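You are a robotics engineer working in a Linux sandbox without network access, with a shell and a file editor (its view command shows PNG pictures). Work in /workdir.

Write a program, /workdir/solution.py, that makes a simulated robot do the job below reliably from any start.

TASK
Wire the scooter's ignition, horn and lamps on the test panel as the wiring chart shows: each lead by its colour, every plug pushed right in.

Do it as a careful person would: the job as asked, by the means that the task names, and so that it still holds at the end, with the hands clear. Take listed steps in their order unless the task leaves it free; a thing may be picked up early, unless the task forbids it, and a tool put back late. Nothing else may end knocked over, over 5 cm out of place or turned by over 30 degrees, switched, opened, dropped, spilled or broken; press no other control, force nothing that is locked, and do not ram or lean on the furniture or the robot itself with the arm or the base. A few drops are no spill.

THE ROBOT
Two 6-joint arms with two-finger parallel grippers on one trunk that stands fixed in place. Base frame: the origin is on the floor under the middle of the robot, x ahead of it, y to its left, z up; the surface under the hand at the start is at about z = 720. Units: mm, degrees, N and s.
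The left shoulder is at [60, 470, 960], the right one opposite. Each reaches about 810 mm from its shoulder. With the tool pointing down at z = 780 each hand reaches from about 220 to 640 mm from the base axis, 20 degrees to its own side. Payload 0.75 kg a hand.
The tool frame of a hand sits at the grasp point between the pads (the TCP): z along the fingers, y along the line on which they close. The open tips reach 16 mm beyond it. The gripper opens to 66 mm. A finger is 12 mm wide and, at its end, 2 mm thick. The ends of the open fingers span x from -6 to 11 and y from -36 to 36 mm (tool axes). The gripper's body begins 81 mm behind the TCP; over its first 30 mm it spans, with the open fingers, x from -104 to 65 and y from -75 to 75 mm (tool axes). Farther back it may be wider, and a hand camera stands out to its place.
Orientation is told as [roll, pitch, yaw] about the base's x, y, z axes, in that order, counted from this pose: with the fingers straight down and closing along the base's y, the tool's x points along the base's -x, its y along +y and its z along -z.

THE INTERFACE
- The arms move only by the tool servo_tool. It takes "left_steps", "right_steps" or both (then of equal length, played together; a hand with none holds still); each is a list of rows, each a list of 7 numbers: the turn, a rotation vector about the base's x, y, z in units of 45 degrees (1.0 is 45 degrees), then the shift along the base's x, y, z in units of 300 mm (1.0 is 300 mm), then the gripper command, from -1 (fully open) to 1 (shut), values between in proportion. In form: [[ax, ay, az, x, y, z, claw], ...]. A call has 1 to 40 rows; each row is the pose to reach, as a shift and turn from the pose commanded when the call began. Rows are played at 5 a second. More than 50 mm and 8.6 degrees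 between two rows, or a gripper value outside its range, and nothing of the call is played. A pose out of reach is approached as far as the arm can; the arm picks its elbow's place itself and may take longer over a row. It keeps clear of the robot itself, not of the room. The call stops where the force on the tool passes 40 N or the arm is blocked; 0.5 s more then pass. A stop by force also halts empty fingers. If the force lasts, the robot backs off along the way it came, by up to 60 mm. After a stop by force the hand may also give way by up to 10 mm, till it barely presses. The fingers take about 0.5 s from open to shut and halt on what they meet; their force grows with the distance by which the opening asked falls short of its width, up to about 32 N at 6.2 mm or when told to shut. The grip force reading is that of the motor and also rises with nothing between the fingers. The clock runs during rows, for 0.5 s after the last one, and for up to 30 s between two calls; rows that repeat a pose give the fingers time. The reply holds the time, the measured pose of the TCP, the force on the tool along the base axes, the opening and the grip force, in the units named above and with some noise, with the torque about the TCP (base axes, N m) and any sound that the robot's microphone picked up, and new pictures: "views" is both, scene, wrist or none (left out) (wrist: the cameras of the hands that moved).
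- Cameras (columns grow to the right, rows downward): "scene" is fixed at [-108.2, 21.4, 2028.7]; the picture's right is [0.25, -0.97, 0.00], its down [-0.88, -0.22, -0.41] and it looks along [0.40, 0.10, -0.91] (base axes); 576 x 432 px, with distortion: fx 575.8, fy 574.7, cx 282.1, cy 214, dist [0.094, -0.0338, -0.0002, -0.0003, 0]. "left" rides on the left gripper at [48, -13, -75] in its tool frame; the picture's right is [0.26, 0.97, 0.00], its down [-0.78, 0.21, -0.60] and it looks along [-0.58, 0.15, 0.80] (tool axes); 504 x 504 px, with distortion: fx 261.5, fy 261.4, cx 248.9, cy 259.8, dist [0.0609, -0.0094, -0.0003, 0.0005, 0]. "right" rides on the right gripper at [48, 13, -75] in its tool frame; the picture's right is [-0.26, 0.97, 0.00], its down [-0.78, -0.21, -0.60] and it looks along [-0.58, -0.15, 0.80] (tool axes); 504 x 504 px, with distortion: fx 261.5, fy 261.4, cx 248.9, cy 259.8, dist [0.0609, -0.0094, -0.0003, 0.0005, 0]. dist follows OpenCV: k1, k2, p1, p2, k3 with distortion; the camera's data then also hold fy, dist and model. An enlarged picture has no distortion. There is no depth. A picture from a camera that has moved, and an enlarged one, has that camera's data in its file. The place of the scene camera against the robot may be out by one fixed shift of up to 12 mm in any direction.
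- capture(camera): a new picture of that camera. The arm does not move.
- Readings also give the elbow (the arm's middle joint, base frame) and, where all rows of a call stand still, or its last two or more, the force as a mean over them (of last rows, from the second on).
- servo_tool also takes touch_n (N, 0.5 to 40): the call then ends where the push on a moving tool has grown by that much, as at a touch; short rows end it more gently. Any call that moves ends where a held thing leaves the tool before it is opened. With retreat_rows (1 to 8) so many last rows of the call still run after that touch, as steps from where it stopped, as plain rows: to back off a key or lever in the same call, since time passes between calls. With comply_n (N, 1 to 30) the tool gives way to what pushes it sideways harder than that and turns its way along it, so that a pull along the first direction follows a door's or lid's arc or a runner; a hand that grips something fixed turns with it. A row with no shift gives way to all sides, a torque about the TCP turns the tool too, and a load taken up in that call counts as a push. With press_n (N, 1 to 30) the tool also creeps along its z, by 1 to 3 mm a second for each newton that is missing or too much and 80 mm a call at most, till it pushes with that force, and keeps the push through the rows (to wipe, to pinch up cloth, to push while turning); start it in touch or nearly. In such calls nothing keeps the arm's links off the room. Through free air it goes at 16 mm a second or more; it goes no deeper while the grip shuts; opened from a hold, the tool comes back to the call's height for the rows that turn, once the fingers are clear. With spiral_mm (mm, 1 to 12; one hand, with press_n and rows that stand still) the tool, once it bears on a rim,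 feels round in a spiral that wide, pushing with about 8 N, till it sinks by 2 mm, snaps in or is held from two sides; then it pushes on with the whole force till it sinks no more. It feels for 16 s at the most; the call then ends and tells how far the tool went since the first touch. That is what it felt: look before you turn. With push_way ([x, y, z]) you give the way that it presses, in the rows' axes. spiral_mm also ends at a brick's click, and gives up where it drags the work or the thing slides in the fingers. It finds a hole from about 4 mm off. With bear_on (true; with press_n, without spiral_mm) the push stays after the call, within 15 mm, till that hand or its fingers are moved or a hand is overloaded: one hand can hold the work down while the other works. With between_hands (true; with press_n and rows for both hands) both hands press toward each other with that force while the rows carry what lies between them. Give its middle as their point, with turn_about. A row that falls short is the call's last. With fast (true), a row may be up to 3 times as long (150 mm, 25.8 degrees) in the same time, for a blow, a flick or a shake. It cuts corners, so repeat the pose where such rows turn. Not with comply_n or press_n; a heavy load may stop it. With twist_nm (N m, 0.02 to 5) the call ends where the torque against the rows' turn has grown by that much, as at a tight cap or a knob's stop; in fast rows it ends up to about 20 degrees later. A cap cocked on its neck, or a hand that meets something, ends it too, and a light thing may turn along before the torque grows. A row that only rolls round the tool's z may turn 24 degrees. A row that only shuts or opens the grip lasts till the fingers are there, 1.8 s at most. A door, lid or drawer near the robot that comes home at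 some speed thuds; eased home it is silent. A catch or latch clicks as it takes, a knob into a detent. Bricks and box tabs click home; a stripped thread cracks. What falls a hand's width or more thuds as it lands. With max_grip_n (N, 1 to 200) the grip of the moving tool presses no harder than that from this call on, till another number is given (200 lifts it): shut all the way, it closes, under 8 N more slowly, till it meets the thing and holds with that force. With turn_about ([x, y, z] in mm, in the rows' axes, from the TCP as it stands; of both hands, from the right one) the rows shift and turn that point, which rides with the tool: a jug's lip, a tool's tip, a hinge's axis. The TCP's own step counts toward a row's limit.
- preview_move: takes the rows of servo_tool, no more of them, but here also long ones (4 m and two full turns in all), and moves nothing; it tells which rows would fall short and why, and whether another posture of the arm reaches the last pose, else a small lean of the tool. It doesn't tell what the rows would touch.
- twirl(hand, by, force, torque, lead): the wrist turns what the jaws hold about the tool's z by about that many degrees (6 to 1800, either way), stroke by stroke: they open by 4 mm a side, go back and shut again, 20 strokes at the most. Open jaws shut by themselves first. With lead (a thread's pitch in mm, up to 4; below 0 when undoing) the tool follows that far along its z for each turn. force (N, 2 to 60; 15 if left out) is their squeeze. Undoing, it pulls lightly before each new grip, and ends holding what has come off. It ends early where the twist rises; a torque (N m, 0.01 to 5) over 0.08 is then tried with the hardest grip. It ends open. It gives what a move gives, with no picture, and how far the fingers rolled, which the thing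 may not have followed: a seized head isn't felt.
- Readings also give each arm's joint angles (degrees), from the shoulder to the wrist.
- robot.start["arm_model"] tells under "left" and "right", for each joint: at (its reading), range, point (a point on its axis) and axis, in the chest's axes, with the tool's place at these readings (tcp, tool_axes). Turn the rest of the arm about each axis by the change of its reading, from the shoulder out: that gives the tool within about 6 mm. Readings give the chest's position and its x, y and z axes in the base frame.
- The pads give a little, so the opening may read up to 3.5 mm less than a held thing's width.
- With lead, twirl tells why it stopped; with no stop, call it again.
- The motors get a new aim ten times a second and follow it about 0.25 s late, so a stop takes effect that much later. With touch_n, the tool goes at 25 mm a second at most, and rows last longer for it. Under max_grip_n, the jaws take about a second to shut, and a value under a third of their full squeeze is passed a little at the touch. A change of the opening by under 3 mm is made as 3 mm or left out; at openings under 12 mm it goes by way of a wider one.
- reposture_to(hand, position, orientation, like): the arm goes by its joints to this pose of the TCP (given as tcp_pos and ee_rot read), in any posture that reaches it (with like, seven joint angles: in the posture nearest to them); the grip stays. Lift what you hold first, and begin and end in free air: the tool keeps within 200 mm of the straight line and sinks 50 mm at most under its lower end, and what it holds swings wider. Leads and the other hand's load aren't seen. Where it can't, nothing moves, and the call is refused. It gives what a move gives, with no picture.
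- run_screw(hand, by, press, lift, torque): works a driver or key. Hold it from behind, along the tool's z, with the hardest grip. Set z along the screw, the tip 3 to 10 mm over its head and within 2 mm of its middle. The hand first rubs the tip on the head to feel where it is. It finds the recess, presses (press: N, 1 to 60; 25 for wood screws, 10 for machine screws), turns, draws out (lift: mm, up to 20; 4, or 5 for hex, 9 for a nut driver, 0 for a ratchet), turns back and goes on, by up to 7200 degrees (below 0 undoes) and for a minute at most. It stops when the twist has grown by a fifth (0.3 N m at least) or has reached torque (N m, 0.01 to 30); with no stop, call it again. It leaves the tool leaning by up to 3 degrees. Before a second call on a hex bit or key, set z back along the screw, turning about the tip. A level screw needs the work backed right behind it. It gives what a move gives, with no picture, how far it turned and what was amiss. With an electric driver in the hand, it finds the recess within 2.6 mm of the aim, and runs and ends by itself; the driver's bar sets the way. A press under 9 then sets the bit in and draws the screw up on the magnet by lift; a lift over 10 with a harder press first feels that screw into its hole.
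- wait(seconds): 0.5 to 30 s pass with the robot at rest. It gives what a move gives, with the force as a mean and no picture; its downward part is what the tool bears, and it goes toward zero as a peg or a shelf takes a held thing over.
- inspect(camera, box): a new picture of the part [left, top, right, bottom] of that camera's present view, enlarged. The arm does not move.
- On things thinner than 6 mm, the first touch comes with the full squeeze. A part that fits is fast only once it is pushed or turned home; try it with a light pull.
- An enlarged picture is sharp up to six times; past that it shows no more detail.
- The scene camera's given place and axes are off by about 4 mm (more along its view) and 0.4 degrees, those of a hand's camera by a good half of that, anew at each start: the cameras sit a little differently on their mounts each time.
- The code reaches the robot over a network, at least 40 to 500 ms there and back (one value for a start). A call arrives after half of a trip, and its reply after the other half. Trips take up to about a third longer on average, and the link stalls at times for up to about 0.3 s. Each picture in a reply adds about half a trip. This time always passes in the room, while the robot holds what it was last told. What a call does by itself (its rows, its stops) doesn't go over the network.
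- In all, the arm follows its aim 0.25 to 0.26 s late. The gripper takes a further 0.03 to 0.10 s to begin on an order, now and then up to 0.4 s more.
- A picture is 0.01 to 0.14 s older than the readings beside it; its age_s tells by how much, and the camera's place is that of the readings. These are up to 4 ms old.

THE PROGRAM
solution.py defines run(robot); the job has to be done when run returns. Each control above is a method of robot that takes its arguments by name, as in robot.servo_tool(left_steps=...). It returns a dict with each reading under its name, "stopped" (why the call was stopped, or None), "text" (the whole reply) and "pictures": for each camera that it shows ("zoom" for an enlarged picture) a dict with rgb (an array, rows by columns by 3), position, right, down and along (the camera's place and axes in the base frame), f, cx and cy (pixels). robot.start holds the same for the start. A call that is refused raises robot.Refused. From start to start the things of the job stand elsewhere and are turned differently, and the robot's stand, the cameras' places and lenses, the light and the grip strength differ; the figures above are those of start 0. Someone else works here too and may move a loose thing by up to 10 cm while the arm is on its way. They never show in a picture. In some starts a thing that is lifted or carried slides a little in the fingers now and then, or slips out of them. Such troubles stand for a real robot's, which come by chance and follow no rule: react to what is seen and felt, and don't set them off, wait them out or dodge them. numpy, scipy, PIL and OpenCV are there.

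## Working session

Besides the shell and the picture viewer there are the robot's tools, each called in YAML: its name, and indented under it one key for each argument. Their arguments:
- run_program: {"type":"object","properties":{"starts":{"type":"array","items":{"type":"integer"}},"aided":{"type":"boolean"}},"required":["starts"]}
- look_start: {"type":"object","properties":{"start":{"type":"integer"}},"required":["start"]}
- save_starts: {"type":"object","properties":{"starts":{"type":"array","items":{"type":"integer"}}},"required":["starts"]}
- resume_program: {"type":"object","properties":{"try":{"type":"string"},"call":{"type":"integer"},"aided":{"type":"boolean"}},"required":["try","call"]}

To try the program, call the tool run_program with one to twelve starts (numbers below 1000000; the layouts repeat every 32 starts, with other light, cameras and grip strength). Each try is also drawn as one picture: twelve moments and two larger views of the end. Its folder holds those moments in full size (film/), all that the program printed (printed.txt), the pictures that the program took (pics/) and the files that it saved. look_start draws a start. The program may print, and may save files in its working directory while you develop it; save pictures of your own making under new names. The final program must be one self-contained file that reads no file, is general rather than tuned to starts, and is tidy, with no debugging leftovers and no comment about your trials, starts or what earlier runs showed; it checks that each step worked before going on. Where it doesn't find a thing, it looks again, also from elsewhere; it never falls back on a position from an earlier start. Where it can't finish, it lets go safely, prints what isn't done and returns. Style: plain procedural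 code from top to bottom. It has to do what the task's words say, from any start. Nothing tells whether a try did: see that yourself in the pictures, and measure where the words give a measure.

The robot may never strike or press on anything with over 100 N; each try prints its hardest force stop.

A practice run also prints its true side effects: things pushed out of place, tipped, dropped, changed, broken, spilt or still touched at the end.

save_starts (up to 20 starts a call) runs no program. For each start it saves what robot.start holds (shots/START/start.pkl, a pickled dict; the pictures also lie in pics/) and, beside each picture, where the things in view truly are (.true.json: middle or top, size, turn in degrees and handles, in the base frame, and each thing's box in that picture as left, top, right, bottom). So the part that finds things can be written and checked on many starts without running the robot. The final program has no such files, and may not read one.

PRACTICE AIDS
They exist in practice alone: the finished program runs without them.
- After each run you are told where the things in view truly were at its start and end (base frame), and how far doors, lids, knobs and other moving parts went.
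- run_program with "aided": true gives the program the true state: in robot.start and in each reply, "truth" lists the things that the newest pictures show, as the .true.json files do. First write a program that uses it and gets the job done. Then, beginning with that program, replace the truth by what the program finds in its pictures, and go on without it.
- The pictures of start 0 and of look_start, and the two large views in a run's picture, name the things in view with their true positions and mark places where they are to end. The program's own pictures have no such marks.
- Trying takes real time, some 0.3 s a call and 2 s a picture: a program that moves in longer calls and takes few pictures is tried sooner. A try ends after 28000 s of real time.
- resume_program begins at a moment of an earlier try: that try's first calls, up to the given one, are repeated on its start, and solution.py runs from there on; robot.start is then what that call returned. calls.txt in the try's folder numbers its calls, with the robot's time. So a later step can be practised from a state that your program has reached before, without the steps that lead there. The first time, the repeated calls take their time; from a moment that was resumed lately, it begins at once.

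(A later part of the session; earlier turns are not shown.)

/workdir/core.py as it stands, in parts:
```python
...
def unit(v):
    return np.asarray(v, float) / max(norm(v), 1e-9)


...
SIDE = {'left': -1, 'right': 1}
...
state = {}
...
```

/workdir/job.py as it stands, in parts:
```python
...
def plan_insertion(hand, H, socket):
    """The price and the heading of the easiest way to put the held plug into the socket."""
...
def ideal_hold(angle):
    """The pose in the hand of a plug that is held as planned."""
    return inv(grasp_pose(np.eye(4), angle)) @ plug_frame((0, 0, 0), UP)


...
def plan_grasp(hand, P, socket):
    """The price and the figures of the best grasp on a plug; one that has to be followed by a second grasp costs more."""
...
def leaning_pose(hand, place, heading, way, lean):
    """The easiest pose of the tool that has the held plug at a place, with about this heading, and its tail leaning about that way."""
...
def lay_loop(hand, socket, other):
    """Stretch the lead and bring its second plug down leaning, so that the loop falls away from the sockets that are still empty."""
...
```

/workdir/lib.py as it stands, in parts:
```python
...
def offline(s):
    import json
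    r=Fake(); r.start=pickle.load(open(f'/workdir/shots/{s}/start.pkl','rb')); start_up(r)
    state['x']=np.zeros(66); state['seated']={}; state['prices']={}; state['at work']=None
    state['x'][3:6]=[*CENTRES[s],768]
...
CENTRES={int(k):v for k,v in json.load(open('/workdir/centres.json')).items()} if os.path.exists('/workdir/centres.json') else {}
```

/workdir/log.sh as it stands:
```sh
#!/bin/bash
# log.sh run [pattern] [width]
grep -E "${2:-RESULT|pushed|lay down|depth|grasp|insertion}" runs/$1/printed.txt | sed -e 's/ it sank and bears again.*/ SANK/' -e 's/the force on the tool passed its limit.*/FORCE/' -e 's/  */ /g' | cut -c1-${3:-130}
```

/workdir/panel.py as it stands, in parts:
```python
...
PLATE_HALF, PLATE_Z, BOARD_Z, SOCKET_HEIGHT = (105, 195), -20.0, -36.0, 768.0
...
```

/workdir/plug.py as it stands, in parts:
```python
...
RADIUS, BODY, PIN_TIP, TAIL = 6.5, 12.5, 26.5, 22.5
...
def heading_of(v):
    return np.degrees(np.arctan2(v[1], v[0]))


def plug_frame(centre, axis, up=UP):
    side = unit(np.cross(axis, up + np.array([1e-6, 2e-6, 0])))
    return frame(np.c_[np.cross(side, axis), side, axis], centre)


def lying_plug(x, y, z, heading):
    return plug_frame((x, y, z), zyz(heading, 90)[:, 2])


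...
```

View /workdir/tmp/m1.png

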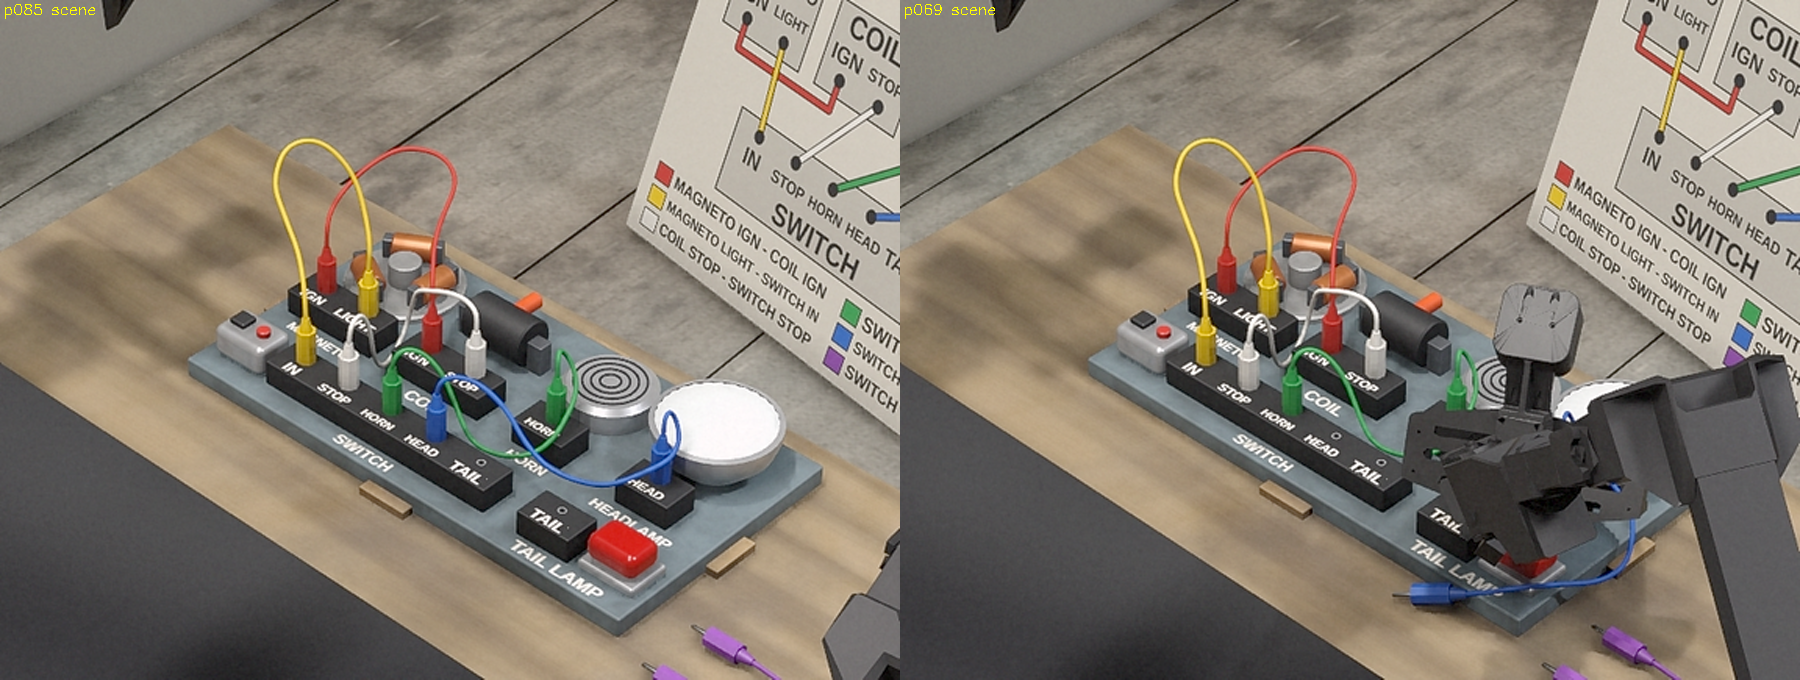

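```bash
cd /workdir && cat t34.py; cat lib.py | head -60; nproc
```

```text
exec(open('/workdir/lib.py').read())
import time
log=[]
def note(*a,**k): pass
for s in (0,1,5,6,17,23,25,30):
    offline(s); state['seated']={k:'red' for k in ('MAGNETO IGN','COIL IGN','MAGNETO LIGHT','SWITCH IN')}
    out=''
    for a,b in (('COIL STOP','SWITCH STOP'),('HORN HORN','SWITCH HORN'),('HEADLAMP HEAD','SWITCH HEAD')):
        state['seated'][a]='x'
        for hand in SIDE:
            state[hand]['plug']=H=ideal_hold(56)
            def wave(hand,places,level,*lean):
                global out
                out+=' '+hand[0]+':'
                for p in places:
                    T=leaning_pose(hand,p,*lean)
                    out+='-- ' if T is None else '%d/%d '%(heading_of(-(T@H)[:3,2]),np.degrees(np.arccos(-(T@H)[2,2])))
            if plan_insertion(hand,H,b)[0]<np.inf: lay_loop(hand,b,a)
        state['seated'][b]='x'; out+=' |'
    print(s,CENTRES[s],out)
import os
for f in ('core.py','panel.py','plug.py','job.py','dev.py'):
    exec(open('/workdir/'+f).read())
def load(run,n):
    d=pickle.load(open(f'/workdir/runs/{run}/{n}.pkl','rb')); state.update(d.get('state',{})); 
    if 'marks' not in state: state['marks']=draw_marks()
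    pic=d['pic']
    if 'png' in pic: pic['rgb']=cv2.imdecode(np.frombuffer(pic['png'],np.uint8),1)
    pic['plug']=d.get('plug'); pic['what']=d.get('what','')
    return pic
def bright(rgb,g=0.7): return (255*(rgb[:,:,::-1]/255.)**g).astype(np.uint8).copy()
def overlay(pic,P,k=3,half=40,g=0.7):
    im=cv2.resize(bright(pic['rgb'],g),None,fx=k,fy=k,interpolation=cv2.INTER_CUBIC)
    X,_=plug_outline(apply(inv(P),pic['T'][:3,3])); X=np.vstack([X,[[0,0,PIN_TIP]]])
    for u in pixels(pic,apply(P,X)): cv2.circle(im,tuple(((u+.5)*k).astype(int)),1,(255,0,255),-1)
    c=(pixels(pic,P[:3,3])+.5)*k; s=half*k*pic['f']/norm(P[:3,3]-pic['T'][:3,3])
    M=np.array([[s/200,0,c[0]-s],[0,s/200,c[1]-s]])
    return cv2.warpAffine(im,M,(400,400),flags=cv2.WARP_INVERSE_MAP|cv2.INTER_LINEAR)
def sheet(ims,cols,name='m'):
    H=max(i.shape[0] for i in ims);W=max(i.shape[1] for i in ims)
    ims=[np.pad(i,((0,H-i.shape[0]),(0,W-i.shape[1]),(0,0))) for i in ims]
    while len(ims)%cols: ims.append(ims[0]*0)
    cv2.imwrite(f'/workdir/tmp/{name}.png',np.vstack([np.hstack(ims[i:i+cols]) for i in range(0,len(ims),cols)]))
class Fake: pass
def offline(s):
    import json
    r=Fake(); r.start=pickle.load(open(f'/workdir/shots/{s}/start.pkl','rb')); start_up(r)
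    state['x']=np.zeros(66); state['seated']={}; state['prices']={}; state['at work']=None
    state['x'][3:6]=[*CENTRES[s],768]
import json
CENTRES={int(k):v for k,v in json.load(open('/workdir/centres.json')).items()} if os.path.exists('/workdir/centres.json') else {}
2
```

```bash
cd /workdir && cat core.py
```

```text
import cv2
import numpy as np
from scipy.ndimage import gaussian_filter1d
from scipy.spatial.transform import Rotation

# ---------------------------------------------------------------- geometry

inv, norm = np.linalg.inv, np.linalg.norm
UP = np.array([0.0, 0.0, 1.0])


def unit(v):
    return np.asarray(v, float) / max(norm(v), 1e-9)


def wrap(angle):
    return (angle + 180) % 360 - 180


def turn(vector):
    """Rotation matrix of a rotation vector in degrees."""
    return cv2.Rodrigues(np.radians(np.array(vector, float)))[0]


def zyz(a, b, c=0.0):
    return turn([0, 0, a]) @ turn([0, b, 0]) @ turn([0, 0, c])


def frame(R=np.eye(3), p=(0, 0, 0)):
    T = np.eye(4)
    T[:3, :3], T[:3, 3] = R, p
    return T


def nudge(v):
    return frame(turn(v[:3]), v[3:6])


def twist(T):
    return np.r_[Rotation.from_matrix(T[:3, :3]).as_rotvec(degrees=True), T[:3, 3]]


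def apply(T, points):
    return np.asarray(points, float) @ T[:3, :3].T + T[:3, 3]


def attitude(heading, tilt):
    """Tool axes with the fingers swung from straight down toward a heading; the camera is below them if tilt > 0."""
    return zyz(heading, 180 - tilt)


# ---------------------------------------------------------------- arm model

SIDE = {'left': -1, 'right': 1}
UPPER_ARM, FOREARM, HAND, CRANK = 305.94, 300.0, 200.0, 11.31
LIMITS = np.array([[-170, -100, 30, -160, 8, -163], [170, 67, 170, 160, 115, 163]], float)
SOFTNESS = np.array([0.5, 0.23, 0.235, 0.68, 0.46, 0.8])  # degrees per N m
state = {}


def forward(hand, q):
    forearm = zyz(q[0], q[1] + q[2])
    R = forearm @ zyz(*q[3:])
    wrist = state[hand]['shoulder'] + UPPER_ARM * zyz(q[0], q[1] + CRANK)[:, 2] + FOREARM * forearm[:, 2]
    return frame(R, wrist + HAND * R[:, 2])


def inverse(hand, T):
    """Elbow-up joint angles for a tool pose in the base frame, clipped to the arm's length."""
    w = T[:3, 3] - HAND * T[:3, 2] - state[hand]['shoulder']
    d = np.clip(norm(w), 20, UPPER_ARM + FOREARM - 0.01)
    lean = np.degrees(np.arctan2(np.hypot(w[0], w[1]), w[2]))
    upper = lean - np.degrees(np.arccos((UPPER_ARM ** 2 + d * d - FOREARM ** 2) / (2 * UPPER_ARM * d)))
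    fore = lean + np.degrees(np.arccos((FOREARM ** 2 + d * d - UPPER_ARM ** 2) / (2 * FOREARM * d)))
    waist = np.degrees(np.arctan2(w[1], w[0]))
    W = zyz(waist, fore).T @ T[:3, :3]
    wrist = np.degrees([np.arctan2(W[1, 2], W[0, 2]), np.arccos(np.clip(W[2, 2], -1, 1)), np.arctan2(W[2, 1], -W[2, 0])])
    return np.r_[waist, upper - CRANK, fore - upper + CRANK, wrist]


def gravity_load(q):
    """Rough torque of the arm's own weight on each joint, in N m."""
    upper, fore = zyz(q[0], q[1] + CRANK), zyz(q[0], q[1] + q[2])
    tool = fore @ zyz(*q[3:])
    wrist = 0.95 * (90 * tool[:, 2] - 8 * tool[:, 0])
    elbow = wrist + 1.36 * FOREARM * fore[:, 2]
    shoulder = elbow + 2.24 * UPPER_ARM * upper[:, 2]
    axes = [UP, upper[:, 1], upper[:, 1], fore[:, 2], fore @ zyz(q[3], 0)[:, 1], tool[:, 2]]
    return np.array([m[0] * a[1] - m[1] * a[0] for m, a in zip([shoulder, shoulder, elbow, wrist, wrist, wrist], axes)]) * 9.81e-3


# The calibration vector holds the panel's pose, then for each arm: joint offsets, joint sag per N m,
# the error of the arm's foot, that of the camera's mount, and a remainder that only holds near the last look.
ARM_SPREAD = np.r_[[2.0] * 6, 0.001, 0.15, 0.2, 0.6, 0.6, 0.3, [0.15] * 3, [1.0] * 3, [0.3] * 3, [2.0] * 3, [0.15] * 3, [0.7] * 3]
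OFFSET, SAG, FOOT, MOUNT, REST = (slice(6 * i, 6 * i + 6) for i in range(5))


def arm_part(hand):
    return slice(6, 36) if hand == 'left' else slice(36, 66)


def nearness(hand, q):
    return np.exp(-np.abs(q - state[hand]['seen_at']).max() / 25)


def true_tool(hand, q, x=None):
    """Where the tool really is over the panel when the joints read q."""
    x = state['x'] if x is None else x
    arm = x[arm_part(hand)]
    foot = frame(p=state[hand]['shoulder'])
    T = foot @ nudge(arm[FOOT]) @ inv(foot) @ forward(hand, q + arm[OFFSET] + arm[SAG] * gravity_load(q))
    return inv(nudge(x[:6])) @ T @ nudge(arm[REST] * nearness(hand, q))


def tool_camera(hand, x=None):
    x = state['x'] if x is None else x
    return state[hand]['mount'] @ nudge(x[arm_part(hand)][MOUNT])


def joints_for(hand, T):
    """The joint readings at which the tool really is at T."""
    aim = nudge(state['x'][:6]) @ T
    for _ in range(3):
        q = inverse(hand, aim)
        aim = forward(hand, q) @ inv(true_tool(hand, q)) @ T
    return inverse(hand, aim)


def tool(hand):
    return true_tool(hand, state[hand]['q'])


def jacobian(function, x, steps):
    base = function(x)
    return np.stack([(function(x + np.eye(len(x))[i] * s) - base) / s if s else 0 * base for i, s in enumerate(steps)], 1)


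def calibrate(hand, residual):
    """Kalman update of the calibration; residual(x) is in units of its own noise."""
    x0, P = state['x'], state['P']
    steps = np.zeros(len(x0))
    steps[:6] = steps[arm_part(hand)] = 0.01
    x = x0
    for _ in range(3):
        A = jacobian(residual, x, steps)
        gain = P @ A.T @ inv(A @ P @ A.T + np.eye(len(A)))
        x, before = x0 - gain @ (residual(x) - A @ (x - x0)), x
        if np.abs(x - before).max() < 0.5:
            break
    keep = np.eye(len(x)) - gain @ A
    state['x'], state['P'] = x, keep @ P @ keep.T + gain @ gain.T


# ---------------------------------------------------------------- motion

def take_readings(reply):
    state['reply'] = reply
    state['snaps'] += 'snap' in reply.get('text', '')
    for hand in SIDE:
        R = Rotation.from_euler('xyz', reply[hand + '_ee_rot'], degrees=True).as_matrix() @ attitude(0, 0)
        arm = state[hand]
        arm['q'] = inverse(hand, frame(R, reply[hand + '_tcp_pos']))
        arm['gap'] = reply[hand + '_finger_gap']
        arm['force'] = np.array(reply[hand + '_ft_force'], float)


def play(hand, aims, start, **options):
    """Send joint aims as rows, counted from the aim that the arm now holds."""
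    claw = float(np.clip(1 - state[hand]['opening'] / 33, -1, 1))
    poses = [forward(hand, start)]
    for a, b in zip([start] + aims, aims):
        for n in range(1, 200):
            part = [forward(hand, a + (b - a) * i / n) for i in range(n + 1)]
            steps = np.array([twist(inv(before) @ after) for before, after in zip(part, part[1:])])
            if norm(steps[:, :3], axis=1).max() < 7.5 and norm(steps[:, 3:], axis=1).max() < 42:
                break
        poses += part[1:]
    for first in range(0, len(poses) - 1, 40):
        origin = poses[first]
        rows = [[*map(float, twist(T @ inv(origin))[:3] / 45), *map(float, (T[:3, 3] - origin[:3, 3]) / 300), claw]
                for T in poses[first + 1:first + 41]]
        take_readings(state['robot'].servo_tool(**{hand + '_steps': rows}, **options))
        if state['reply']['stopped']:
            note(hand, 'STOP', state[hand]['force'], state['reply']['stopped'][:100])  # DEBUG
            return False
    return True


def friction_band(load):
    """How far each joint's aim must lead before the joint moves, in degrees."""
    return np.array([0.1, 0.15, 0.1, 0.1, 0.1, 0.05]) + np.array([0, 0.075, 0.03, 0, 0, 0]) * np.abs(load)


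def follow(hand, path, hold=0, **options):
    """Run through joint readings, leading each joint by about the width of its friction band."""
    arm = state[hand]
    start, slack = arm['q'], arm['slack']
    band = friction_band(gravity_load(path[-1]))
    aims, lead, before = [], slack, start
    for q in path:
        lead = np.where(np.abs(q - before) > 0.025, band * np.sign(q - before), lead)
        aims.append(q + lead)
        before = q
    done = play(hand, aims + aims[-1:] * hold, start + slack, **options)
    arm['slack'] = np.where(np.abs(arm['q'] - start) > 1.0, lead, np.clip(aims[-1] - arm['q'], -band, band))
    return done


def settle(hand, T, tolerance=0.5, tries=4):
    """Correct by the readings until the tool is at T."""
    for _ in range(tries):
        miss = twist(inv(T) @ tool(hand))
        if norm(miss[3:]) < tolerance and norm(miss[:3]) < 0.7 + tolerance / 3:
            return True
        follow(hand, [joints_for(hand, T)], hold=1)
    return False


def line(hand, start, end, step):
    """Joint readings along a straight move of the tool."""
    change = twist(end @ inv(start))[:3]
    n = int(max(norm(end[:3, 3] - start[:3, 3]) / step, norm(change) / 6)) + 1
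    return [joints_for(hand, frame(turn(change * s) @ start[:3, :3], start[:3, 3] + (end[:3, 3] - start[:3, 3]) * s))
            for s in np.arange(1, n + 1) / n]


def glide(hand, T, step=20, hold=1, **options):
    return follow(hand, line(hand, tool(hand), T, step), hold, **options)


def bring_to(hand, q, place, point=(0, 0, 0)):
    """The same wrist angles, with the other joints changed to put a point of the tool at a place."""
    def miss(v):
        return apply(true_tool(hand, np.r_[v, q[3:]]), point) - place

    v = q[:3]
    for _ in range(4):
        A = jacobian(miss, v, [0.01] * 3)
        v = np.maximum(v - inv(A.T @ A + 0.05 * np.eye(3)) @ A.T @ miss(v), [-180, -180, 20])
    return np.r_[v, q[3:]]


def yielding(hand, q, point, force):
    """How far the joints' aims must lie beyond q for a point of the tool to push down with this force."""
    A = jacobian(lambda v: apply(true_tool(hand, v), point), q, [0.01] * 6)
    torque = np.degrees(A.T @ force) / 1000
    return SOFTNESS * torque + friction_band(gravity_load(q) - torque) * [0, 0.8, 0, 0, 0, 0]


def set_opening(hand, opening, rows=2, **options):
    state[hand]['opening'] = opening
    q = state[hand]['q']
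    play(hand, [q] * rows, q, **options)


def start_up(robot):
    state['robot'], state['snaps'] = robot, 0
    for hand in SIDE:
        shoulder = np.array(robot.start['arm_model'][hand]['point'][1]) + np.round(robot.start['chest position'])
        state[hand] = dict(shoulder=shoulder, opening=66.0, plug=None, slack=np.zeros(6), seen_at=np.zeros(6))
        right, along = unit([-0.256 * SIDE[hand], 0.9667, 0]), unit([-0.5768, -0.1528 * SIDE[hand], 0.8025])
        state[hand]['mount'] = frame(np.c_[right, np.cross(along, right), along], [47.7, 12.65 * SIDE[hand], -75.25])
    take_readings(robot.start)
```

```bash
cd /workdir && ./log.sh 034_start38 "options|grasp" 150; cat > t35.py <<'E'
exec(open('/workdir/lib.py').read())
def note(*a,**k): pass
land={'SWITCH STOP':(-132,55,150),'SWITCH HORN':(-124,-40,135),'SWITCH HEAD':(-119,-136,120)}
for s in (0,1,3,5,6,13,17,23,24,25,27,30):
    offline(s); state['seated']={k:'red' for k in ('MAGNETO IGN','COIL IGN','MAGNETO LIGHT','SWITCH IN')}
    out=''
    for a,b in (('COIL STOP','SWITCH STOP'),('HORN HORN','SWITCH HORN'),('HEADLAMP HEAD','SWITCH HEAD')):
        state['seated'][a]='x'
        x,y,h=land[b]
        P=lying_plug(x,y,BOARD_Z+RADIUS+2,h)
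        for hand in SIDE:
            pr,plan=plan_grasp(hand,P,b)
            out+=' %s %4.1f'%(hand[0],pr)
            if plan:
                state[hand]['plug']=H=ideal_hold(plan[1])
                def wave(hand,places,level,*lean):
                    global out
                    T=leaning_pose(hand,places[1],*lean)
                    out+='(--)' if T is None else '(%d/%d)'%(heading_of(-(T@H)[:3,2]),np.degrees(np.arccos(-(T@H)[2,2])))
                if plan_insertion(hand,H,b)[0]<np.inf: lay_loop(hand,b,a)
        state['seated'][b]='x'; out+=' |'
    print(s,CENTRES[s],out,flush=True)
E
time python3 t35.py
```

```text
 320.4 l options ((0.76, left), (0.89, left)) | -60 250 147 q -5 2 117 -3 63 -1 g 65.5
 320.4 l grasp 0.89 (32, 50, 0, 0) [-69.0 252.8 -27.2] -89.96 | -60 250 147 q -5 2 117 -3 63 -1 g 65.5
 387.0 l options ((1.64, left)) | -149 39 148 q -45 4 114 -4 63 0 g 65.7
 387.0 l grasp 1.64 (32, 56, -12, 0) [-133.7 51.8 -21.2] 167.72 | -149 39 148 q -45 4 114 -4 63 0 g 65.7
 480.6 l options ((7.87, right), (10.91, right)) | -135 249 264 q -7 -19 115 -3 85 -8 g 65.7
 480.6 r grasp 7.87 (32, 50, 0, 0) [62.1 -253.0 -28.6] 90.09 | 32 -283 126 q 42 37 67 -2 64 -2 g 65.9
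 617.2 l options ((4.16, left)) | -136 251 264 q -7 -20 116 -4 85 -8 g 65.7
 623.6 l grasp 4.16 (32, 56, -12, 0) [-127.2 -36.6 -26.4] 142.41 | -136 251 264 q -7 -20 116 -4 85 -8 g 65.7
 680.6 l options ((2.30, right), (2.40, right)) | -136 253 267 q -6 -20 115 -4 86 -8 g 65.9
 680.6 r grasp 2.30 (32, 56, 0, 0) [-26.9 -251.6 -28.2] 90.08 | -23 -252 132 q 48 44 52 -3 86 -1 g 65.9
 757.3 l options ((8.71, left)) | -138 253 267 q -6 -20 115 -4 86 -8 g 65.9
 763.5 l grasp 8.71 (21, 61, -24, 2.90) [-118.6 -135.5 -24.2] 119.58 | -138 253 267 q -6 -20 115 -4 86 -8 g 65.9
0 [399.0, 127.0]  l  8.2(52/50) r  inf | l 12.9 r 17.0 | l  inf r  inf |
1 [541.0, 147.0]  l  7.0(32/50) r  inf | l 11.3 r 33.1 | l 15.3 r 21.3 |
3 [396.0, 81.0]  l  8.9(52/50) r 17.5(32/35) | l 13.6 r 15.8 | l  inf r  inf |
5 [385.0, 132.0]  l  9.7(52/50) r  inf | l 13.5 r 17.8 | l  inf r  inf |
6 [444.0, 183.0]  l  6.7(52/50) r  inf | l 12.1 r 30.5 | l 15.6 r 19.3 |
13 [541.0, 97.0]  l  9.5 r  inf | l 11.2 r 20.7 | l 14.6 r 17.6 |
17 [489.0, 47.0]  l  9.4 r 15.4(--) | l 11.3 r 12.7 | l 14.9 r 13.9 |
23 [386.0, 163.0]  l  9.9(52/50) r  inf | l 13.4 r 19.2 | l  inf r  inf |
24 [441.0, 73.0]  l  7.0(52/50) r 15.1(--) | l 11.4 r 12.9 | l 14.8 r 14.8 |
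25 [433.0, 66.0]  l  7.3(52/50) r 14.2(--) | l 11.7 r 13.2 | l 15.7 r 15.5 |
27 [485.0, 81.0]  l  7.2(32/50) r 23.7 | l 11.2 r 14.2 | l 14.3 r 14.7 |
30 [546.0, 104.0]  l  9.5 r  inf | l 11.2 r 22.3 | l 14.6 r 18.1 |
real	0m32.364s
user	0m30.932s
sys	0m0.092s
```

```bash
cd /workdir && ./log.sh 034_start38 "plug p|grasp" 120 | head -60; sed -n 1,60p plug.py
```

```text
 320.4 l plug p002 white 1.00 0.77 [-116.8 253.2 -26.9] [-0.01 -1.00 -0.07] | -60 250 147 q -5 2 117 -3 63 -1 g 65.5
 320.4 l plug p003 white 0.94 0 [-76.6 95.6 -33.7] [0.13 -0.50 -0.86] | -60 250 147 q -5 2 117 -3 63 -1 g 65.5
 320.4 l plug p004 white 0.90 0 [2.9 36.5 -39.0] [-0.26 0.55 0.79] | -60 250 147 q -5 2 117 -3 63 -1 g 65.5
 320.4 l plug p005 white 0.95 0.79 [-69.0 252.8 -27.2] [0.00 -1.00 -0.02] | -60 250 147 q -5 2 117 -3 63 -1 g 65.5
 320.4 l grasp 0.89 (32, 50, 0, 0) [-69.0 252.8 -27.2] -89.96 | -60 250 147 q -5 2 117 -3 63 -1 g 65.5
 331.6 l plug p006 white 0.99 0.88 [-69.2 252.5 -27.6] [-0.01 -1.00 -0.02] | -70 265 20 q 19 25 125 -49 55 -36 g 31.5
 333.4 l plug p007 white 0.97 0.93 [-69.2 252.4 -28.2] [-0.01 -1.00 -0.01] | -70 264 -9 q 19 30 125 -53 51 -31 g 31.5
 381.1 l plug p012 white 0.28 0.78 [-1.2 20.9 13.5] [0.05 0.04 -1.00] | -18 11 40 q -55 36 105 64 57 -127 g 25.6
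 387.0 l plug p015 white 0.89 0 [-66.6 122.3 -29.7] [-0.67 -0.17 0.72] | -149 39 148 q -45 4 114 -4 63 0 g 65.7
 387.0 l plug p016 white 0.94 0.84 [-133.7 51.8 -21.2] [-0.86 0.19 -0.47] | -149 39 148 q -45 4 114 -4 63 0 g 65.7
 387.0 l grasp 1.64 (32, 56, -12, 0) [-133.7 51.8 -21.2] 167.72 | -149 39 148 q -45 4 114 -4 63 0 g 65.7
 392.4 l plug p017 white 0.94 0.81 [-134.3 51.4 -22.2] [-0.86 0.19 -0.46] | -134 44 28 q -46 25 111 3 57 -43 g 31.7
 393.9 l plug p018 white 0.79 0.79 [-134.4 51.5 -22.5] [-0.87 0.20 -0.46] | -132 46 0 q -45 29 111 3 52 -43 g 31.7
 435.5 l plug p027 white 0.25 0.74 [-67.8 73.5 15.1] [0.01 0.04 -1.00] | -83 60 35 q -61 35 113 57 68 -144 g 26.5
 451.4 l plug p028 white 0.37 0.64 [-68.4 74.3 13.9] [0.03 0.00 -1.00] | -80 63 63 q -60 31 112 55 71 -141 g 25.6
 468.8 l plug p029 white 0.20 0.65 [-67.9 74.1 13.0] [0.02 0.01 -1.00] | -78 63 58 q -59 34 109 52 74 -139 g 25.8
 480.6 r plug p032 green 1.00 0.96 [62.1 -253.0 -28.6] [-0.00 1.00 0.00] | 32 -283 126 q 42 37 67 -2 64 -2 g 65.9
 480.6 r plug p033 green 1.00 0.88 [110.0 -252.9 -28.5] [0.00 1.00 -0.00] | 32 -283 126 q 42 37 67 -2 64 -2 g 65.9
 480.6 r grasp 7.87 (32, 50, 0, 0) [62.1 -253.0 -28.6] 90.09 | 32 -283 126 q 42 37 67 -2 64 -2 g 65.9
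 490.5 r plug p034 green 0.94 0.87 [62.3 -252.7 -28.5] [-0.00 1.00 -0.01] | 64 -268 20 q 31 53 67 41 53 93 g 31.9
 492.2 r plug p035 green 0.87 0.80 [62.0 -252.7 -28.2] [-0.00 1.00 -0.01] | 61 -262 -8 q 31 55 69 47 48 86 g 31.9
 549.5 r plug p041 green 0.95 0.77 [0.2 -50.9 16.3] [0.01 0.00 -1.00] | -21 -64 46 q 65 57 61 -65 26 75 g 25.6
 574.9 r plug p042 green 0.90 0.77 [-0.4 -51.9 15.6] [0.01 0.02 -1.00] | -14 -63 64 q 64 55 64 -80 21 87 g 25.6
 597.5 r plug p043 green 0.86 0.79 [-0.4 -52.3 15.0] [0.00 0.01 -1.00] | -12 -65 63 q 63 55 66 -91 20 97 g 26.2
 611.1 r plug p044 green 0.96 0.63 [-1.9 -52.9 13.3] [0.02 0.03 -1.00] | -16 -63 61 q 64 55 67 -97 20 103 g 26.5
 617.2 r plug p047 green 0.96 0.91 [-127.2 -36.6 -26.4] [-0.78 0.60 -0.18] | -184 -100 144 q 70 31 79 -2 42 -1 g 65.9
 623.6 l grasp 4.16 (32, 56, -12, 0) [-127.2 -36.6 -26.4] 142.41 | -136 251 264 q -7 -20 116 -4 85 -8 g 65.7
 628.4 l plug p048 green 0.99 0.78 [-128.1 -37.6 -26.4] [-0.78 0.60 -0.18] | -127 -47 17 q -52 46 76 0 85 -20 g 31.7
 631.4 l plug p049 green 0.89 0.91 [-128.1 -37.6 -26.1] [-0.78 0.60 -0.18] | -123 -45 -7 q -52 49 76 0 82 -21 g 31.7
 670.5 l plug p057 green 0.99 0.75 [-67.5 34.3 13.0] [0.01 0.02 -1.00] | -85 18 37 q -65 39 106 60 72 -143 g 26.2
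 680.6 r plug p060 blue 1.00 0.89 [-26.9 -251.6 -28.2] [-0.00 1.00 -0.02] | -23 -252 132 q 48 44 52 -3 86 -1 g 65.9
 680.6 r plug p061 blue 1.00 0.92 [20.9 -251.4 -28.3] [0.00 1.00 -0.02] | -23 -252 132 q 48 44 52 -3 86 -1 g 65.9
 680.6 r grasp 2.30 (32, 56, 0, 0) [-26.9 -251.6 -28.2] 90.08 | -23 -252 132 q 48 44 52 -3 86 -1 g 65.9
 691.5 r plug p062 blue 0.99 0.90 [-26.6 -252.0 -28.5] [-0.00 1.00 -0.02] | -27 -262 25 q 39 40 89 36 42 100 g 31.9
 693.4 r plug p063 blue 0.95 0.91 [-26.5 -252.3 -28.1] [-0.01 1.00 -0.01] | -28 -263 -9 q 38 43 91 48 37 86 g 31.9
 751.8 r plug p068 blue 0.98 0.84 [0.4 -140.5 12.5] [0.02 0.00 -1.00] | -20 -149 38 q 64 48 85 -102 33 120 g 25.6
 757.3 r plug p071 blue 0.99 0.84 [-118.6 -135.5 -24.2] [-0.48 0.85 -0.23] | -173 -148 143 q 67 31 74 -2 61 -1 g 65.7
 763.5 l grasp 8.71 (21, 61, -24, 2.90) [-118.6 -135.5 -24.2] 119.58 | -138 253 267 q -6 -20 115 -4 86 -8 g 65.9
 769.5 l plug p072 blue 0.99 0.85 [-118.5 -135.6 -25.2] [-0.47 0.85 -0.24] | -129 -151 16 q -66 60 49 16 92 -17 g 20.8
 771.1 l plug p073 blue 0.99 0.77 [-118.4 -135.8 -26.0] [-0.48 0.84 -0.24] | -125 -145 -4 q -65 59 54 16 87 -19 g 20.8
 812.3 l plug p082 blue 1.00 0.66 [-67.6 -5.5 16.4] [0.01 0.00 -1.00] | -86 -20 38 q -68 46 92 55 82 -140 g 25.6
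 828.6 l plug p083 blue 1.00 0.71 [-67.3 -5.3 12.6] [-0.00 0.01 -1.00] | -81 -17 58 q -66 44 91 53 85 -138 g 26.5


# ---------------------------------------------------------------- outlines

def sample(image, uv):
    uv = uv.astype(np.float32).reshape(len(uv), -1, 2)
    return cv2.remap(image, uv, None, cv2.INTER_LINEAR)


def spaced(lines):
    """Points along lines given as (start, end, count), and the lines' directions there."""
    return np.array([(a + (b - a) * s, unit(b - a)) for a, b, n in lines for s in (np.arange(n) + 0.7) / (n + 0.4)]).transpose(1, 0, 2)


def find_edges(pic, points, ways, reach):
    """The strongest edges within reach mm of the given edge points: pixels, normals, strengths and pixels to the mm."""
    uv = pixels(pic, points)
    along = pixels(pic, points + ways) - uv
    along /= norm(along, axis=1)[:, None] + 1e-9
    normal = along[:, ::-1] * [1, -1]
    scale = pic['f'] / norm(points.mean(0) - pic['T'][:3, 3])
    reach = max(reach * scale, 1.2)
    offsets = np.arange(-np.ceil(reach) - 3, np.ceil(reach) + 3.1, 0.5)
    across = uv[:, None] + normal[:, None] * offsets[:, None]
    image = np.sqrt(pic['rgb'].astype(np.float32))
    profile = np.mean([sample(image, across + along[:, None] * s * scale) for s in (-0.6, -0.3, 0, 0.3, 0.6)], 0)
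    slope = norm(gaussian_filter1d(profile, 1.5, axis=1, order=1), axis=2)
    crest = (slope[:, 1:-1] >= slope[:, 2:]) & (slope[:, 1:-1] > slope[:, :-2])
    i = (np.sqrt(slope[:, 1:-1]) * crest * np.exp(-0.7 * (offsets[1:-1] / reach) ** 2)).argmax(1) + 1
    a, b, c = (slope[np.arange(len(i)), i + k] for k in (-1, 0, 1))
    shift = offsets[i] + np.clip(0.25 * (a - c) / (a - 2 * b + c - 1e-9), -0.5, 0.5)
    return uv + normal * shift[:, None], normal, b, scale


def fit_outline(pics, outline, P, spread, reaches):
    """Fit a thing's pose to its edges in the pictures. Gives the pose and the share of its edges that were met."""
    v, prior = np.zeros(6), 1 / np.array(spread, float)
    for reach in reaches:
        pose, seen = P @ nudge(v), []
        for pic in pics:
            points, ways = outline(apply(inv(pose), pic['T'][:3, 3]))
            seen.append((pic, points, *find_edges(pic, apply(pose, points), ways @ pose[:3, :3].T, reach)))

        def misses(v):
            return np.concatenate([((pixels(pic, apply(P @ nudge(v), points)) - uv) * normal).sum(1) / np.hypot(0.3, 0.06 * scale)
                                   for pic, points, uv, normal, _, scale in seen])

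        clear = np.clip(np.concatenate([s[4] for s in seen]) / 0.2 - 0.3, 0, 1)
        for tolerance in np.array([5, 3, 2]) * max(reach, 0.6):
            weight = clear / np.sqrt(1 + (misses(v) / tolerance) ** 4)
            A = np.vstack([jacobian(misses, v, [0.01] * 6) * weight[:, None], np.diag(prior)])
            v = v - np.linalg.lstsq(A, np.r_[weight * misses(v), prior * v], rcond=None)[0]
    return P @ nudge(v), float(np.mean(clear / (1 + (misses(v) / 1.6) ** 4)))


def finger_outline(eye):
    corners = np.array([[12.2, 47.2, -6], [8.9, 33.35, 16], [-1.4, 33.25, 16], [-9.3, 35.45, -6]])
    return spaced([(a * [1, s, 1], b * [1, s, 1], n) for s in (-1, 1) for a, b, n in zip(corners, corners[1:], (8, 5, 8))])
```

```bash
cd /workdir && sed -i "s/^land=.*/land={'SWITCH STOP':((-134,51.5,-22.2),(-.86,.19,-.46)),'SWITCH HORN':((-128,-37.6,-26.4),(-.78,.6,-.18)),'SWITCH HEAD':((-118.6,-135.5,-25.2),(-.48,.85,-.23))}/; s/^        x,y,h=land\[b\]//; s/P=lying_plug(x,y,BOARD_Z+RADIUS+2,h)/P=plug_frame(land[b][0],unit(land[b][1]))/" t35.py && time python3 t35.py; grep -n "BOARD_Z\b.*=\|PLATE_HALF.*=\|RADIUS.*=" panel.py plug.py | head; sed -n 1,40p panel.py
```

```text
0 [399.0, 127.0]  l  2.0(52/50) r 14.1(--) | l  5.2(38/50) r  8.9(18/35) | l 17.4 r  9.1(6/35) |
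1 [541.0, 147.0]  l  1.2(32/50) r  inf | l  7.6(38/50) r 31.7 | l 14.7 r 11.1(--) |
3 [396.0, 81.0]  l  2.1(52/50) r  7.1(--) | l  8.8(38/50) r  6.8(18/35) | l 23.6 r  8.5(26/35) |
5 [385.0, 132.0]  l  2.5(52/50) r 14.0(--) | l  5.3(38/50) r  9.1(18/35) | l 19.1(26/50) r  9.7(6/35) |
6 [444.0, 183.0]  l  1.8(52/50) r  inf | l  4.3(38/50) r 29.9 | l  8.6(26/50) r  9.9(--) |
13 [541.0, 97.0]  l  1.2(32/50) r 32.1 | l  9.1 r 12.7(--) | l 14.7 r  7.5(--) |
17 [489.0, 47.0]  l  1.2(32/50) r  6.1(--) | l  9.2 r  5.0(18/35) | l 15.3 r  6.1(6/35) |
23 [386.0, 163.0]  l  2.7(52/50) r  inf | l  5.0(38/50) r 11.9(--) | l 13.5(26/50) r 10.3(6/35) |
24 [441.0, 73.0]  l  1.4(52/50) r  6.6(--) | l  9.2(38/50) r  5.3(18/35) | l 14.9 r  7.2(6/35) |
25 [433.0, 66.0]  l  1.6(52/50) r  5.6(--) | l  9.5 r  5.4(18/35) | l 16.4 r  7.8(26/35) |
27 [485.0, 81.0]  l  1.2(32/50) r 10.6(--) | l  9.1 r  6.7(--) | l 14.4 r  6.5(6/35) |
30 [546.0, 104.0]  l  1.2(32/50) r 32.7 | l  9.1 r 14.4(--) | l 14.7 r  7.9(--) |
panel.py:15:PLATE_HALF, PLATE_Z, BOARD_Z, SOCKET_HEIGHT = (105, 195), -20.0, -36.0, 768.0
plug.py:81:RADIUS, BODY, PIN_TIP, TAIL = 6.5, 12.5, 26.5, 22.5


# ---------------------------------------------------------------- the panel
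# Places on the panel are counted from its middle at the level of the sockets: x away from the robot, y to the left.

# Socket: x, y and the type size of the word printed in front of it.
SOCKETS = {
    'MAGNETO IGN': (1, 162, 11.6), 'MAGNETO LIGHT': (1, 122, 11.35), 'COIL IGN': (1, 62, 11.6),
    'COIL STOP': (1, 22, 10.05), 'HORN HORN': (1, -50, 9.2), 'HEADLAMP HEAD': (1, -140, 9.7),
    'SWITCH IN': (-67, 115, 12.65), 'SWITCH STOP': (-67, 75, 10.05), 'SWITCH HORN': (-67, 35, 9.2),
    'SWITCH HEAD': (-67, -5, 9.7), 'SWITCH TAIL': (-67, -45, 12.7), 'TAIL LAMP TAIL': (-67, -115, 12.7)}
CAPTIONS = {
    'MAGNETO': (-28, 141.9, 11.35), 'COIL': (-28, 42, 14.1), 'HORN': (-28, -50, 11.35),
    'HEADLAMP': (-28, -140, 11.7), 'SWITCH': (-95, 35, 12.7), 'TAIL LAMP': (-95, -135, 14.1)}
PLATE_HALF, PLATE_Z, BOARD_Z, SOCKET_HEIGHT = (105, 195), -20.0, -36.0, 768.0

# Letter: advance and pen strokes, in hundredths of the type size.
GLYPHS = {
    'A': (72, "11 6 33 63 39 63 61 6, 22 23 50 23"),
    'C': (72, "62 51 53 61 39 64 19 56 12 35 19 13 39 5 54 9 63 19"),
    'D': (72, "14 6 14 63 38 63 56 54 61 35 56 15 38 6 14 6"),
    'E': (67, "56 63 14 63 14 6 57 6, 14 35 53 35"),
    'G': (78, "64 52 54 62 39 64 19 56 12 35 19 13 39 5 54 7 65 13 65 31 46 31"),
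    'H': (72, "14 6 14 63, 58 6 58 63, 14 35 58 35"),
    'I': (28, "14 6 14 63"),
    'L': (61, "14 63 14 6 52 6"),
    'M': (83, "13 6 13 63 21 63 42 6 62 63 70 63 70 6"),
    'N': (72, "13 6 13 63 17 63 55 6 59 6 59 63"),
    'O': (78, "39 5 19 13 12 35 19 56 39 64 59 56 66 35 59 13 39 5"),
    'P': (67, "14 6 14 63 42 63 56 55 56 38 42 30 14 30"),
    'R': (72, "14 6 14 63 45 63 59 56 59 40 45 32 14 32, 42 32 59 6"),
    'S': (67, "54 54 45 63 33 64 20 62 13 51 20 40 46 32 56 20 48 8 33 5 19 8 11 17"),
    'T': (61, "7 63 54 63, 30 63 30 6"),
    'W': (94, "9 63 26 6 47 63 68 6 85 63"),
    ' ': (28, "")}


def lettering(word, x, y, size):
    lines, pen = [], 0
    for before, letter in zip(' ' + word, word):
real	0m36.120s
user	0m35.363s
sys	0m0.071s
```

```bash
cd /workdir && cat > t36.py <<'E'
exec(open('/workdir/lib.py').read())
import sys
def note(*a,**k): pass
for s in eval(sys.argv[1]):
    offline(s); state['seated']={k:'red' for k in ('MAGNETO IGN','COIL IGN','MAGNETO LIGHT','SWITCH IN','COIL STOP','SWITCH STOP','HORN HORN','SWITCH HORN','HEADLAMP HEAD')}
    print(s,CENTRES[s])
    for x in (-128,-142):
      for h in (120,145):
        out=f'   x {x} h {h}:'
        for y in (-110,-70,-30,10):
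            P=plug_frame((x,y,-26),unit([np.cos(np.radians(h)),np.sin(np.radians(h)),-0.2]))
            out+=' %5.1f'%plan_grasp('left',P,'SWITCH HEAD')[0]
        print(out,flush=True)
E
(python3 t36.py "(3,5,6,23,0)" > tmp/a.txt &  python3 t36.py "(17,25,13,27,1)" > tmp/b.txt; wait); paste tmp/a.txt tmp/b.txt
```

```text
3 [396.0, 81.0]	17 [489.0, 47.0]
   x -128 h 120:  16.2  15.3  11.3   9.7	   x -128 h 120:  10.3  10.8  11.8   9.4
   x -128 h 145:  13.9  12.6  12.6  15.1	   x -128 h 145:  10.3  10.1  11.8  10.5
   x -142 h 120:  13.0  11.9   8.0   6.2	   x -142 h 120:  10.3   9.8   9.7   5.1
   x -142 h 145:  12.7  12.4   8.0   9.7	   x -142 h 145:  10.2   9.9   9.7   6.7
5 [385.0, 132.0]	25 [433.0, 66.0]
   x -128 h 120:  10.4   6.6   6.9   6.9	   x -128 h 120:  11.7  12.3  11.1   9.7
   x -128 h 145:  10.9  11.1   8.1  10.9	   x -128 h 145:  10.7  10.5  11.4  11.3
   x -142 h 120:   7.9   3.8   3.9   4.5	   x -142 h 120:  10.5  10.5   7.6   5.7
   x -142 h 145:   7.0   8.4   4.0   7.0	   x -142 h 145:  10.6  10.5   7.4   8.6
6 [444.0, 183.0]	13 [541.0, 97.0]
   x -128 h 120:   4.6   3.7   3.5   5.7	   x -128 h 120:  10.0  10.5  11.4   8.2
   x -128 h 145:   4.8   5.5   4.4   5.5	   x -128 h 145:   9.8   9.4  11.4   9.0
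   x -142 h 120:   2.5   1.6   1.6   2.4	   x -142 h 120:  10.0   9.3   9.3   4.1
   x -142 h 145:   2.4   2.9   1.6   3.9	   x -142 h 145:   9.8   9.3   9.3   5.8
23 [386.0, 163.0]	27 [485.0, 81.0]
   x -128 h 120:   6.9   4.6   5.9   6.4	   x -128 h 120:  10.3  11.1   7.2   7.1
   x -128 h 145:   7.0   9.2   7.0   9.3	   x -128 h 145:   9.6   9.2   8.5   6.8
   x -142 h 120:   4.8   2.3   2.8   3.6	   x -142 h 120:   9.4   9.2   4.4   3.3
   x -142 h 145:   3.8   6.7   3.3   6.4	   x -142 h 145:   9.5   9.2   4.1   4.6
0 [399.0, 127.0]	1 [541.0, 147.0]
   x -128 h 120:  10.8   6.4   5.5   6.6	   x -128 h 120:  10.5   9.6   5.2   6.4
   x -128 h 145:  10.1  10.0   6.7   9.6	   x -128 h 145:   9.1   9.1   6.1   6.0
   x -142 h 120:   7.1   4.1   3.4   3.3	   x -142 h 120:   9.1   5.6   3.0   2.7
   x -142 h 145:   6.2   7.7   3.5   6.5	   x -142 h 145:   9.1   7.5   3.1   4.1
```

```bash
cd /workdir && ./log.sh 034_start38 "insertion|enter|pushed|short|RESULT" 330
```

```text
 351.9 l insertion 0.00 25 | -107 -103 137 q -61 31 76 18 79 -142 g 12.6
 366.6 l enter [0.8 -0.9 3.5] [1.3 -0.2 3.7] [0.6 1.5 -0.9] [1.2 -0.4 -2.5] | -8 17 35 q -54 37 105 67 57 -129 g 12.6
 377.6 l pushed B 3 [0.3 0.0 -7.0] 5 9 [0.2 0.4 -9.6] 14 13 [0.1 0.3 -10.8] 18 17 [-0.6 0.0 -14.3] 14 * 17 [-0.8 -0.1 -14.6] 14 * | -8 17 23 q -54 38 105 67 55 -130 g 12.6
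 381.1 l short 0.10 | -18 11 40 q -55 36 105 64 57 -127 g 25.6
RESULT white COIL STOP True True
 411.8 l insertion 1.10 40 | -66 75 64 q -35 20 109 4 54 -94 g 12.4
 422.2 l enter [-0.2 -0.1 6.5] [-0.3 0.0 3.6] [0.16 -0.74 -0.74] [1.4 -1.1 -3.3] | -75 67 31 q -59 35 114 59 66 -144 g 12.4
 431.0 l pushed B 3 [0.5 -0.2 -7.9] 6 9 [0.4 -0.1 -11.1] 13 13 [0.3 0.1 -11.8] 15 17 [0.2 -0.3 -14.1] 15 | -75 67 20 q -59 37 113 59 66 -145 g 12.4
 435.5 l short 2.27 | -83 60 35 q -61 35 113 57 68 -144 g 26.5
 447.9 l pushed B 12 [0.9 -0.1 28.9] 14 17 [-0.3 0.2 27.4] 14 * 17 [-0.5 0.2 27.3] 13 * | -72 71 44 q -58 34 112 57 69 -143 g 6.5
 451.4 l short 0.68 | -80 63 63 q -60 31 112 55 71 -141 g 25.6
 465.4 l pushed B 12 [1.3 0.3 26.4] 10 17 [-0.4 0.9 25.6] 16 22 [-0.4 1.1 25.5] 23 | -71 71 42 q -58 36 109 54 72 -141 g 6.7
 468.8 l short -0.08 | -78 63 58 q -59 34 109 52 74 -139 g 25.8
RESULT white SWITCH STOP True True
 518.8 r insertion 3.33 35 | -109 -180 141 q 65 27 87 -26 43 -3 g 12.6
 529.7 r enter [0.7 -1.3 3.0] [0.5 0.0 3.7] [0.12 0.84 -0.58] [-0.1 1.4 -1.1] | -9 -56 36 q 64 62 53 -58 28 69 g 12.6
 545.0 r pushed B 3 [0.1 0.5 -3.2] 4 4 [-0.7 0.7 -7.5] 6 9 [-0.0 0.6 -9.2] 10 13 [-1.1 0.3 -9.6] 13 17 [-1.3 0.3 -9.6] 13 20 [-1.9 0.6 -10.6] 18 22 [-2.2 0.6 -11.6] 22 | -10 -58 25 q 64 62 55 -64 26 73 g 12.6
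 549.5 r short 3.44 | -21 -64 46 q 65 57 61 -65 26 75 g 25.6
 571.0 r pushed B 12 [-0.4 -0.4 30.6] 12 17 [-0.6 -0.5 30.7] 19 22 [-0.8 -0.5 30.5] 21 25 [-1.0 -0.6 30.5] 23 27 [-1.0 -0.6 30.5] 28 28 [-1.1 -0.5 30.3] 30 28 [-1.2 -0.5 29.4] 30 | -5 -56 45 q 63 59 59 -78 21 85 g 6.7
 574.9 r short 2.12 | -14 -63 64 q 64 55 64 -80 21 87 g 25.6
 593.5 r pushed B 12 [-0.9 -0.3 30.1] 8 17 [-0.9 -0.4 30.1] 15 22 [-1.0 -0.6 30.1] 20 25 [-1.2 -0.9 30.0] 26 27 [-1.2 -0.9 30.0] 29 28 [-1.4 -0.9 29.8] 32 | -5 -57 45 q 63 59 61 -89 20 95 g 6.3
 597.5 r short 1.50 | -12 -65 63 q 63 55 66 -91 20 97 g 26.2
 607.7 r pushed B 12 [0.3 -0.1 26.5] 9 * 17 [-0.8 -0.2 26.4] 11 * | -6 -56 42 q 63 59 62 -94 20 100 g 6.3
 611.1 r short -0.71 | -16 -63 61 q 64 55 67 -97 20 103 g 26.5
RESULT green HORN HORN True True
 645.5 l insertion 0.18 35 | -65 33 66 q -40 20 109 6 47 -82 g 12.4
 656.1 l enter [0.6 0.8 6.4] [-0.3 0.4 4.4] [0.25 -0.46 -0.83] [0.6 -1.5 -3.2] | -76 28 32 q -64 39 108 61 70 -143 g 12.4
 667.0 l pushed B 3 [0.2 -0.5 -7.3] 4 9 [0.3 -0.4 -10.2] 12 13 [0.3 -0.2 -10.9] 16 17 [0.1 -0.3 -13.5] 15 * 17 [0.1 -0.2 -14.2] 13 * | -76 28 21 q -64 41 107 61 70 -145 g 12.4
 670.5 l short 0.29 | -85 18 37 q -65 39 106 60 72 -143 g 26.2
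RESULT green SWITCH HORN True True
 717.8 r insertion 0.27 25 | -108 -268 141 q 52 14 107 7 34 -49 g 12.6
 733.2 r enter [-1.0 -0.6 1.3] [-0.4 -0.0 2.3] [-0.54 0.37 0.76] [0.4 0.9 -1.5] | -10 -145 33 q 63 50 82 -102 33 120 g 12.6
 748.5 r pushed B 3 [0.3 0.6 -4.4] 5 4 [0.2 0.7 -6.8] 4 9 [-0.3 0.6 -9.4] 11 13 [-1.3 0.6 -10.5] 12 17 [-1.3 0.7 -10.8] 16 20 [-1.4 0.7 -11.3] 21 22 [-1.6 0.4 -13.9] 21 * | -11 -146 21 q 63 51 82 -103 32 121 g 12.6
 751.8 r short -0.19 | -20 -149 38 q 64 48 85 -102 33 120 g 25.6
RESULT blue HEADLAMP HEAD True True
 789.1 l insertion 0.38 40 | -66 -11 67 q -48 31 90 11 68 -91 g 12.6
 799.0 l enter [-0.4 0.9 5.7] [0.4 -0.4 3.6] [0.8 -1.4 -1.6] [0.7 -1.5 -1.7] | -77 -14 32 q -66 47 93 56 81 -141 g 12.6
 807.7 l pushed B 3 [0.3 0.0 -4.8] 4 4 [0.1 0.3 -8.2] 6 9 [-0.1 0.2 -10.2] 10 13 [-0.3 0.3 -11.2] 13 | -77 -13 22 q -66 48 92 56 80 -142 g 12.6
 812.3 l short 3.82 | -86 -20 38 q -68 46 92 55 82 -140 g 25.6
 824.9 l pushed B 12 [1.4 0.9 26.9] 13 * 17 [0.3 1.3 26.5] 14 * | -72 -10 42 q -65 46 92 55 82 -140 g 6.3
 828.6 l short -0.07 | -81 -17 58 q -66 44 91 53 85 -138 g 26.5
RESULT blue SWITCH HEAD True True
```

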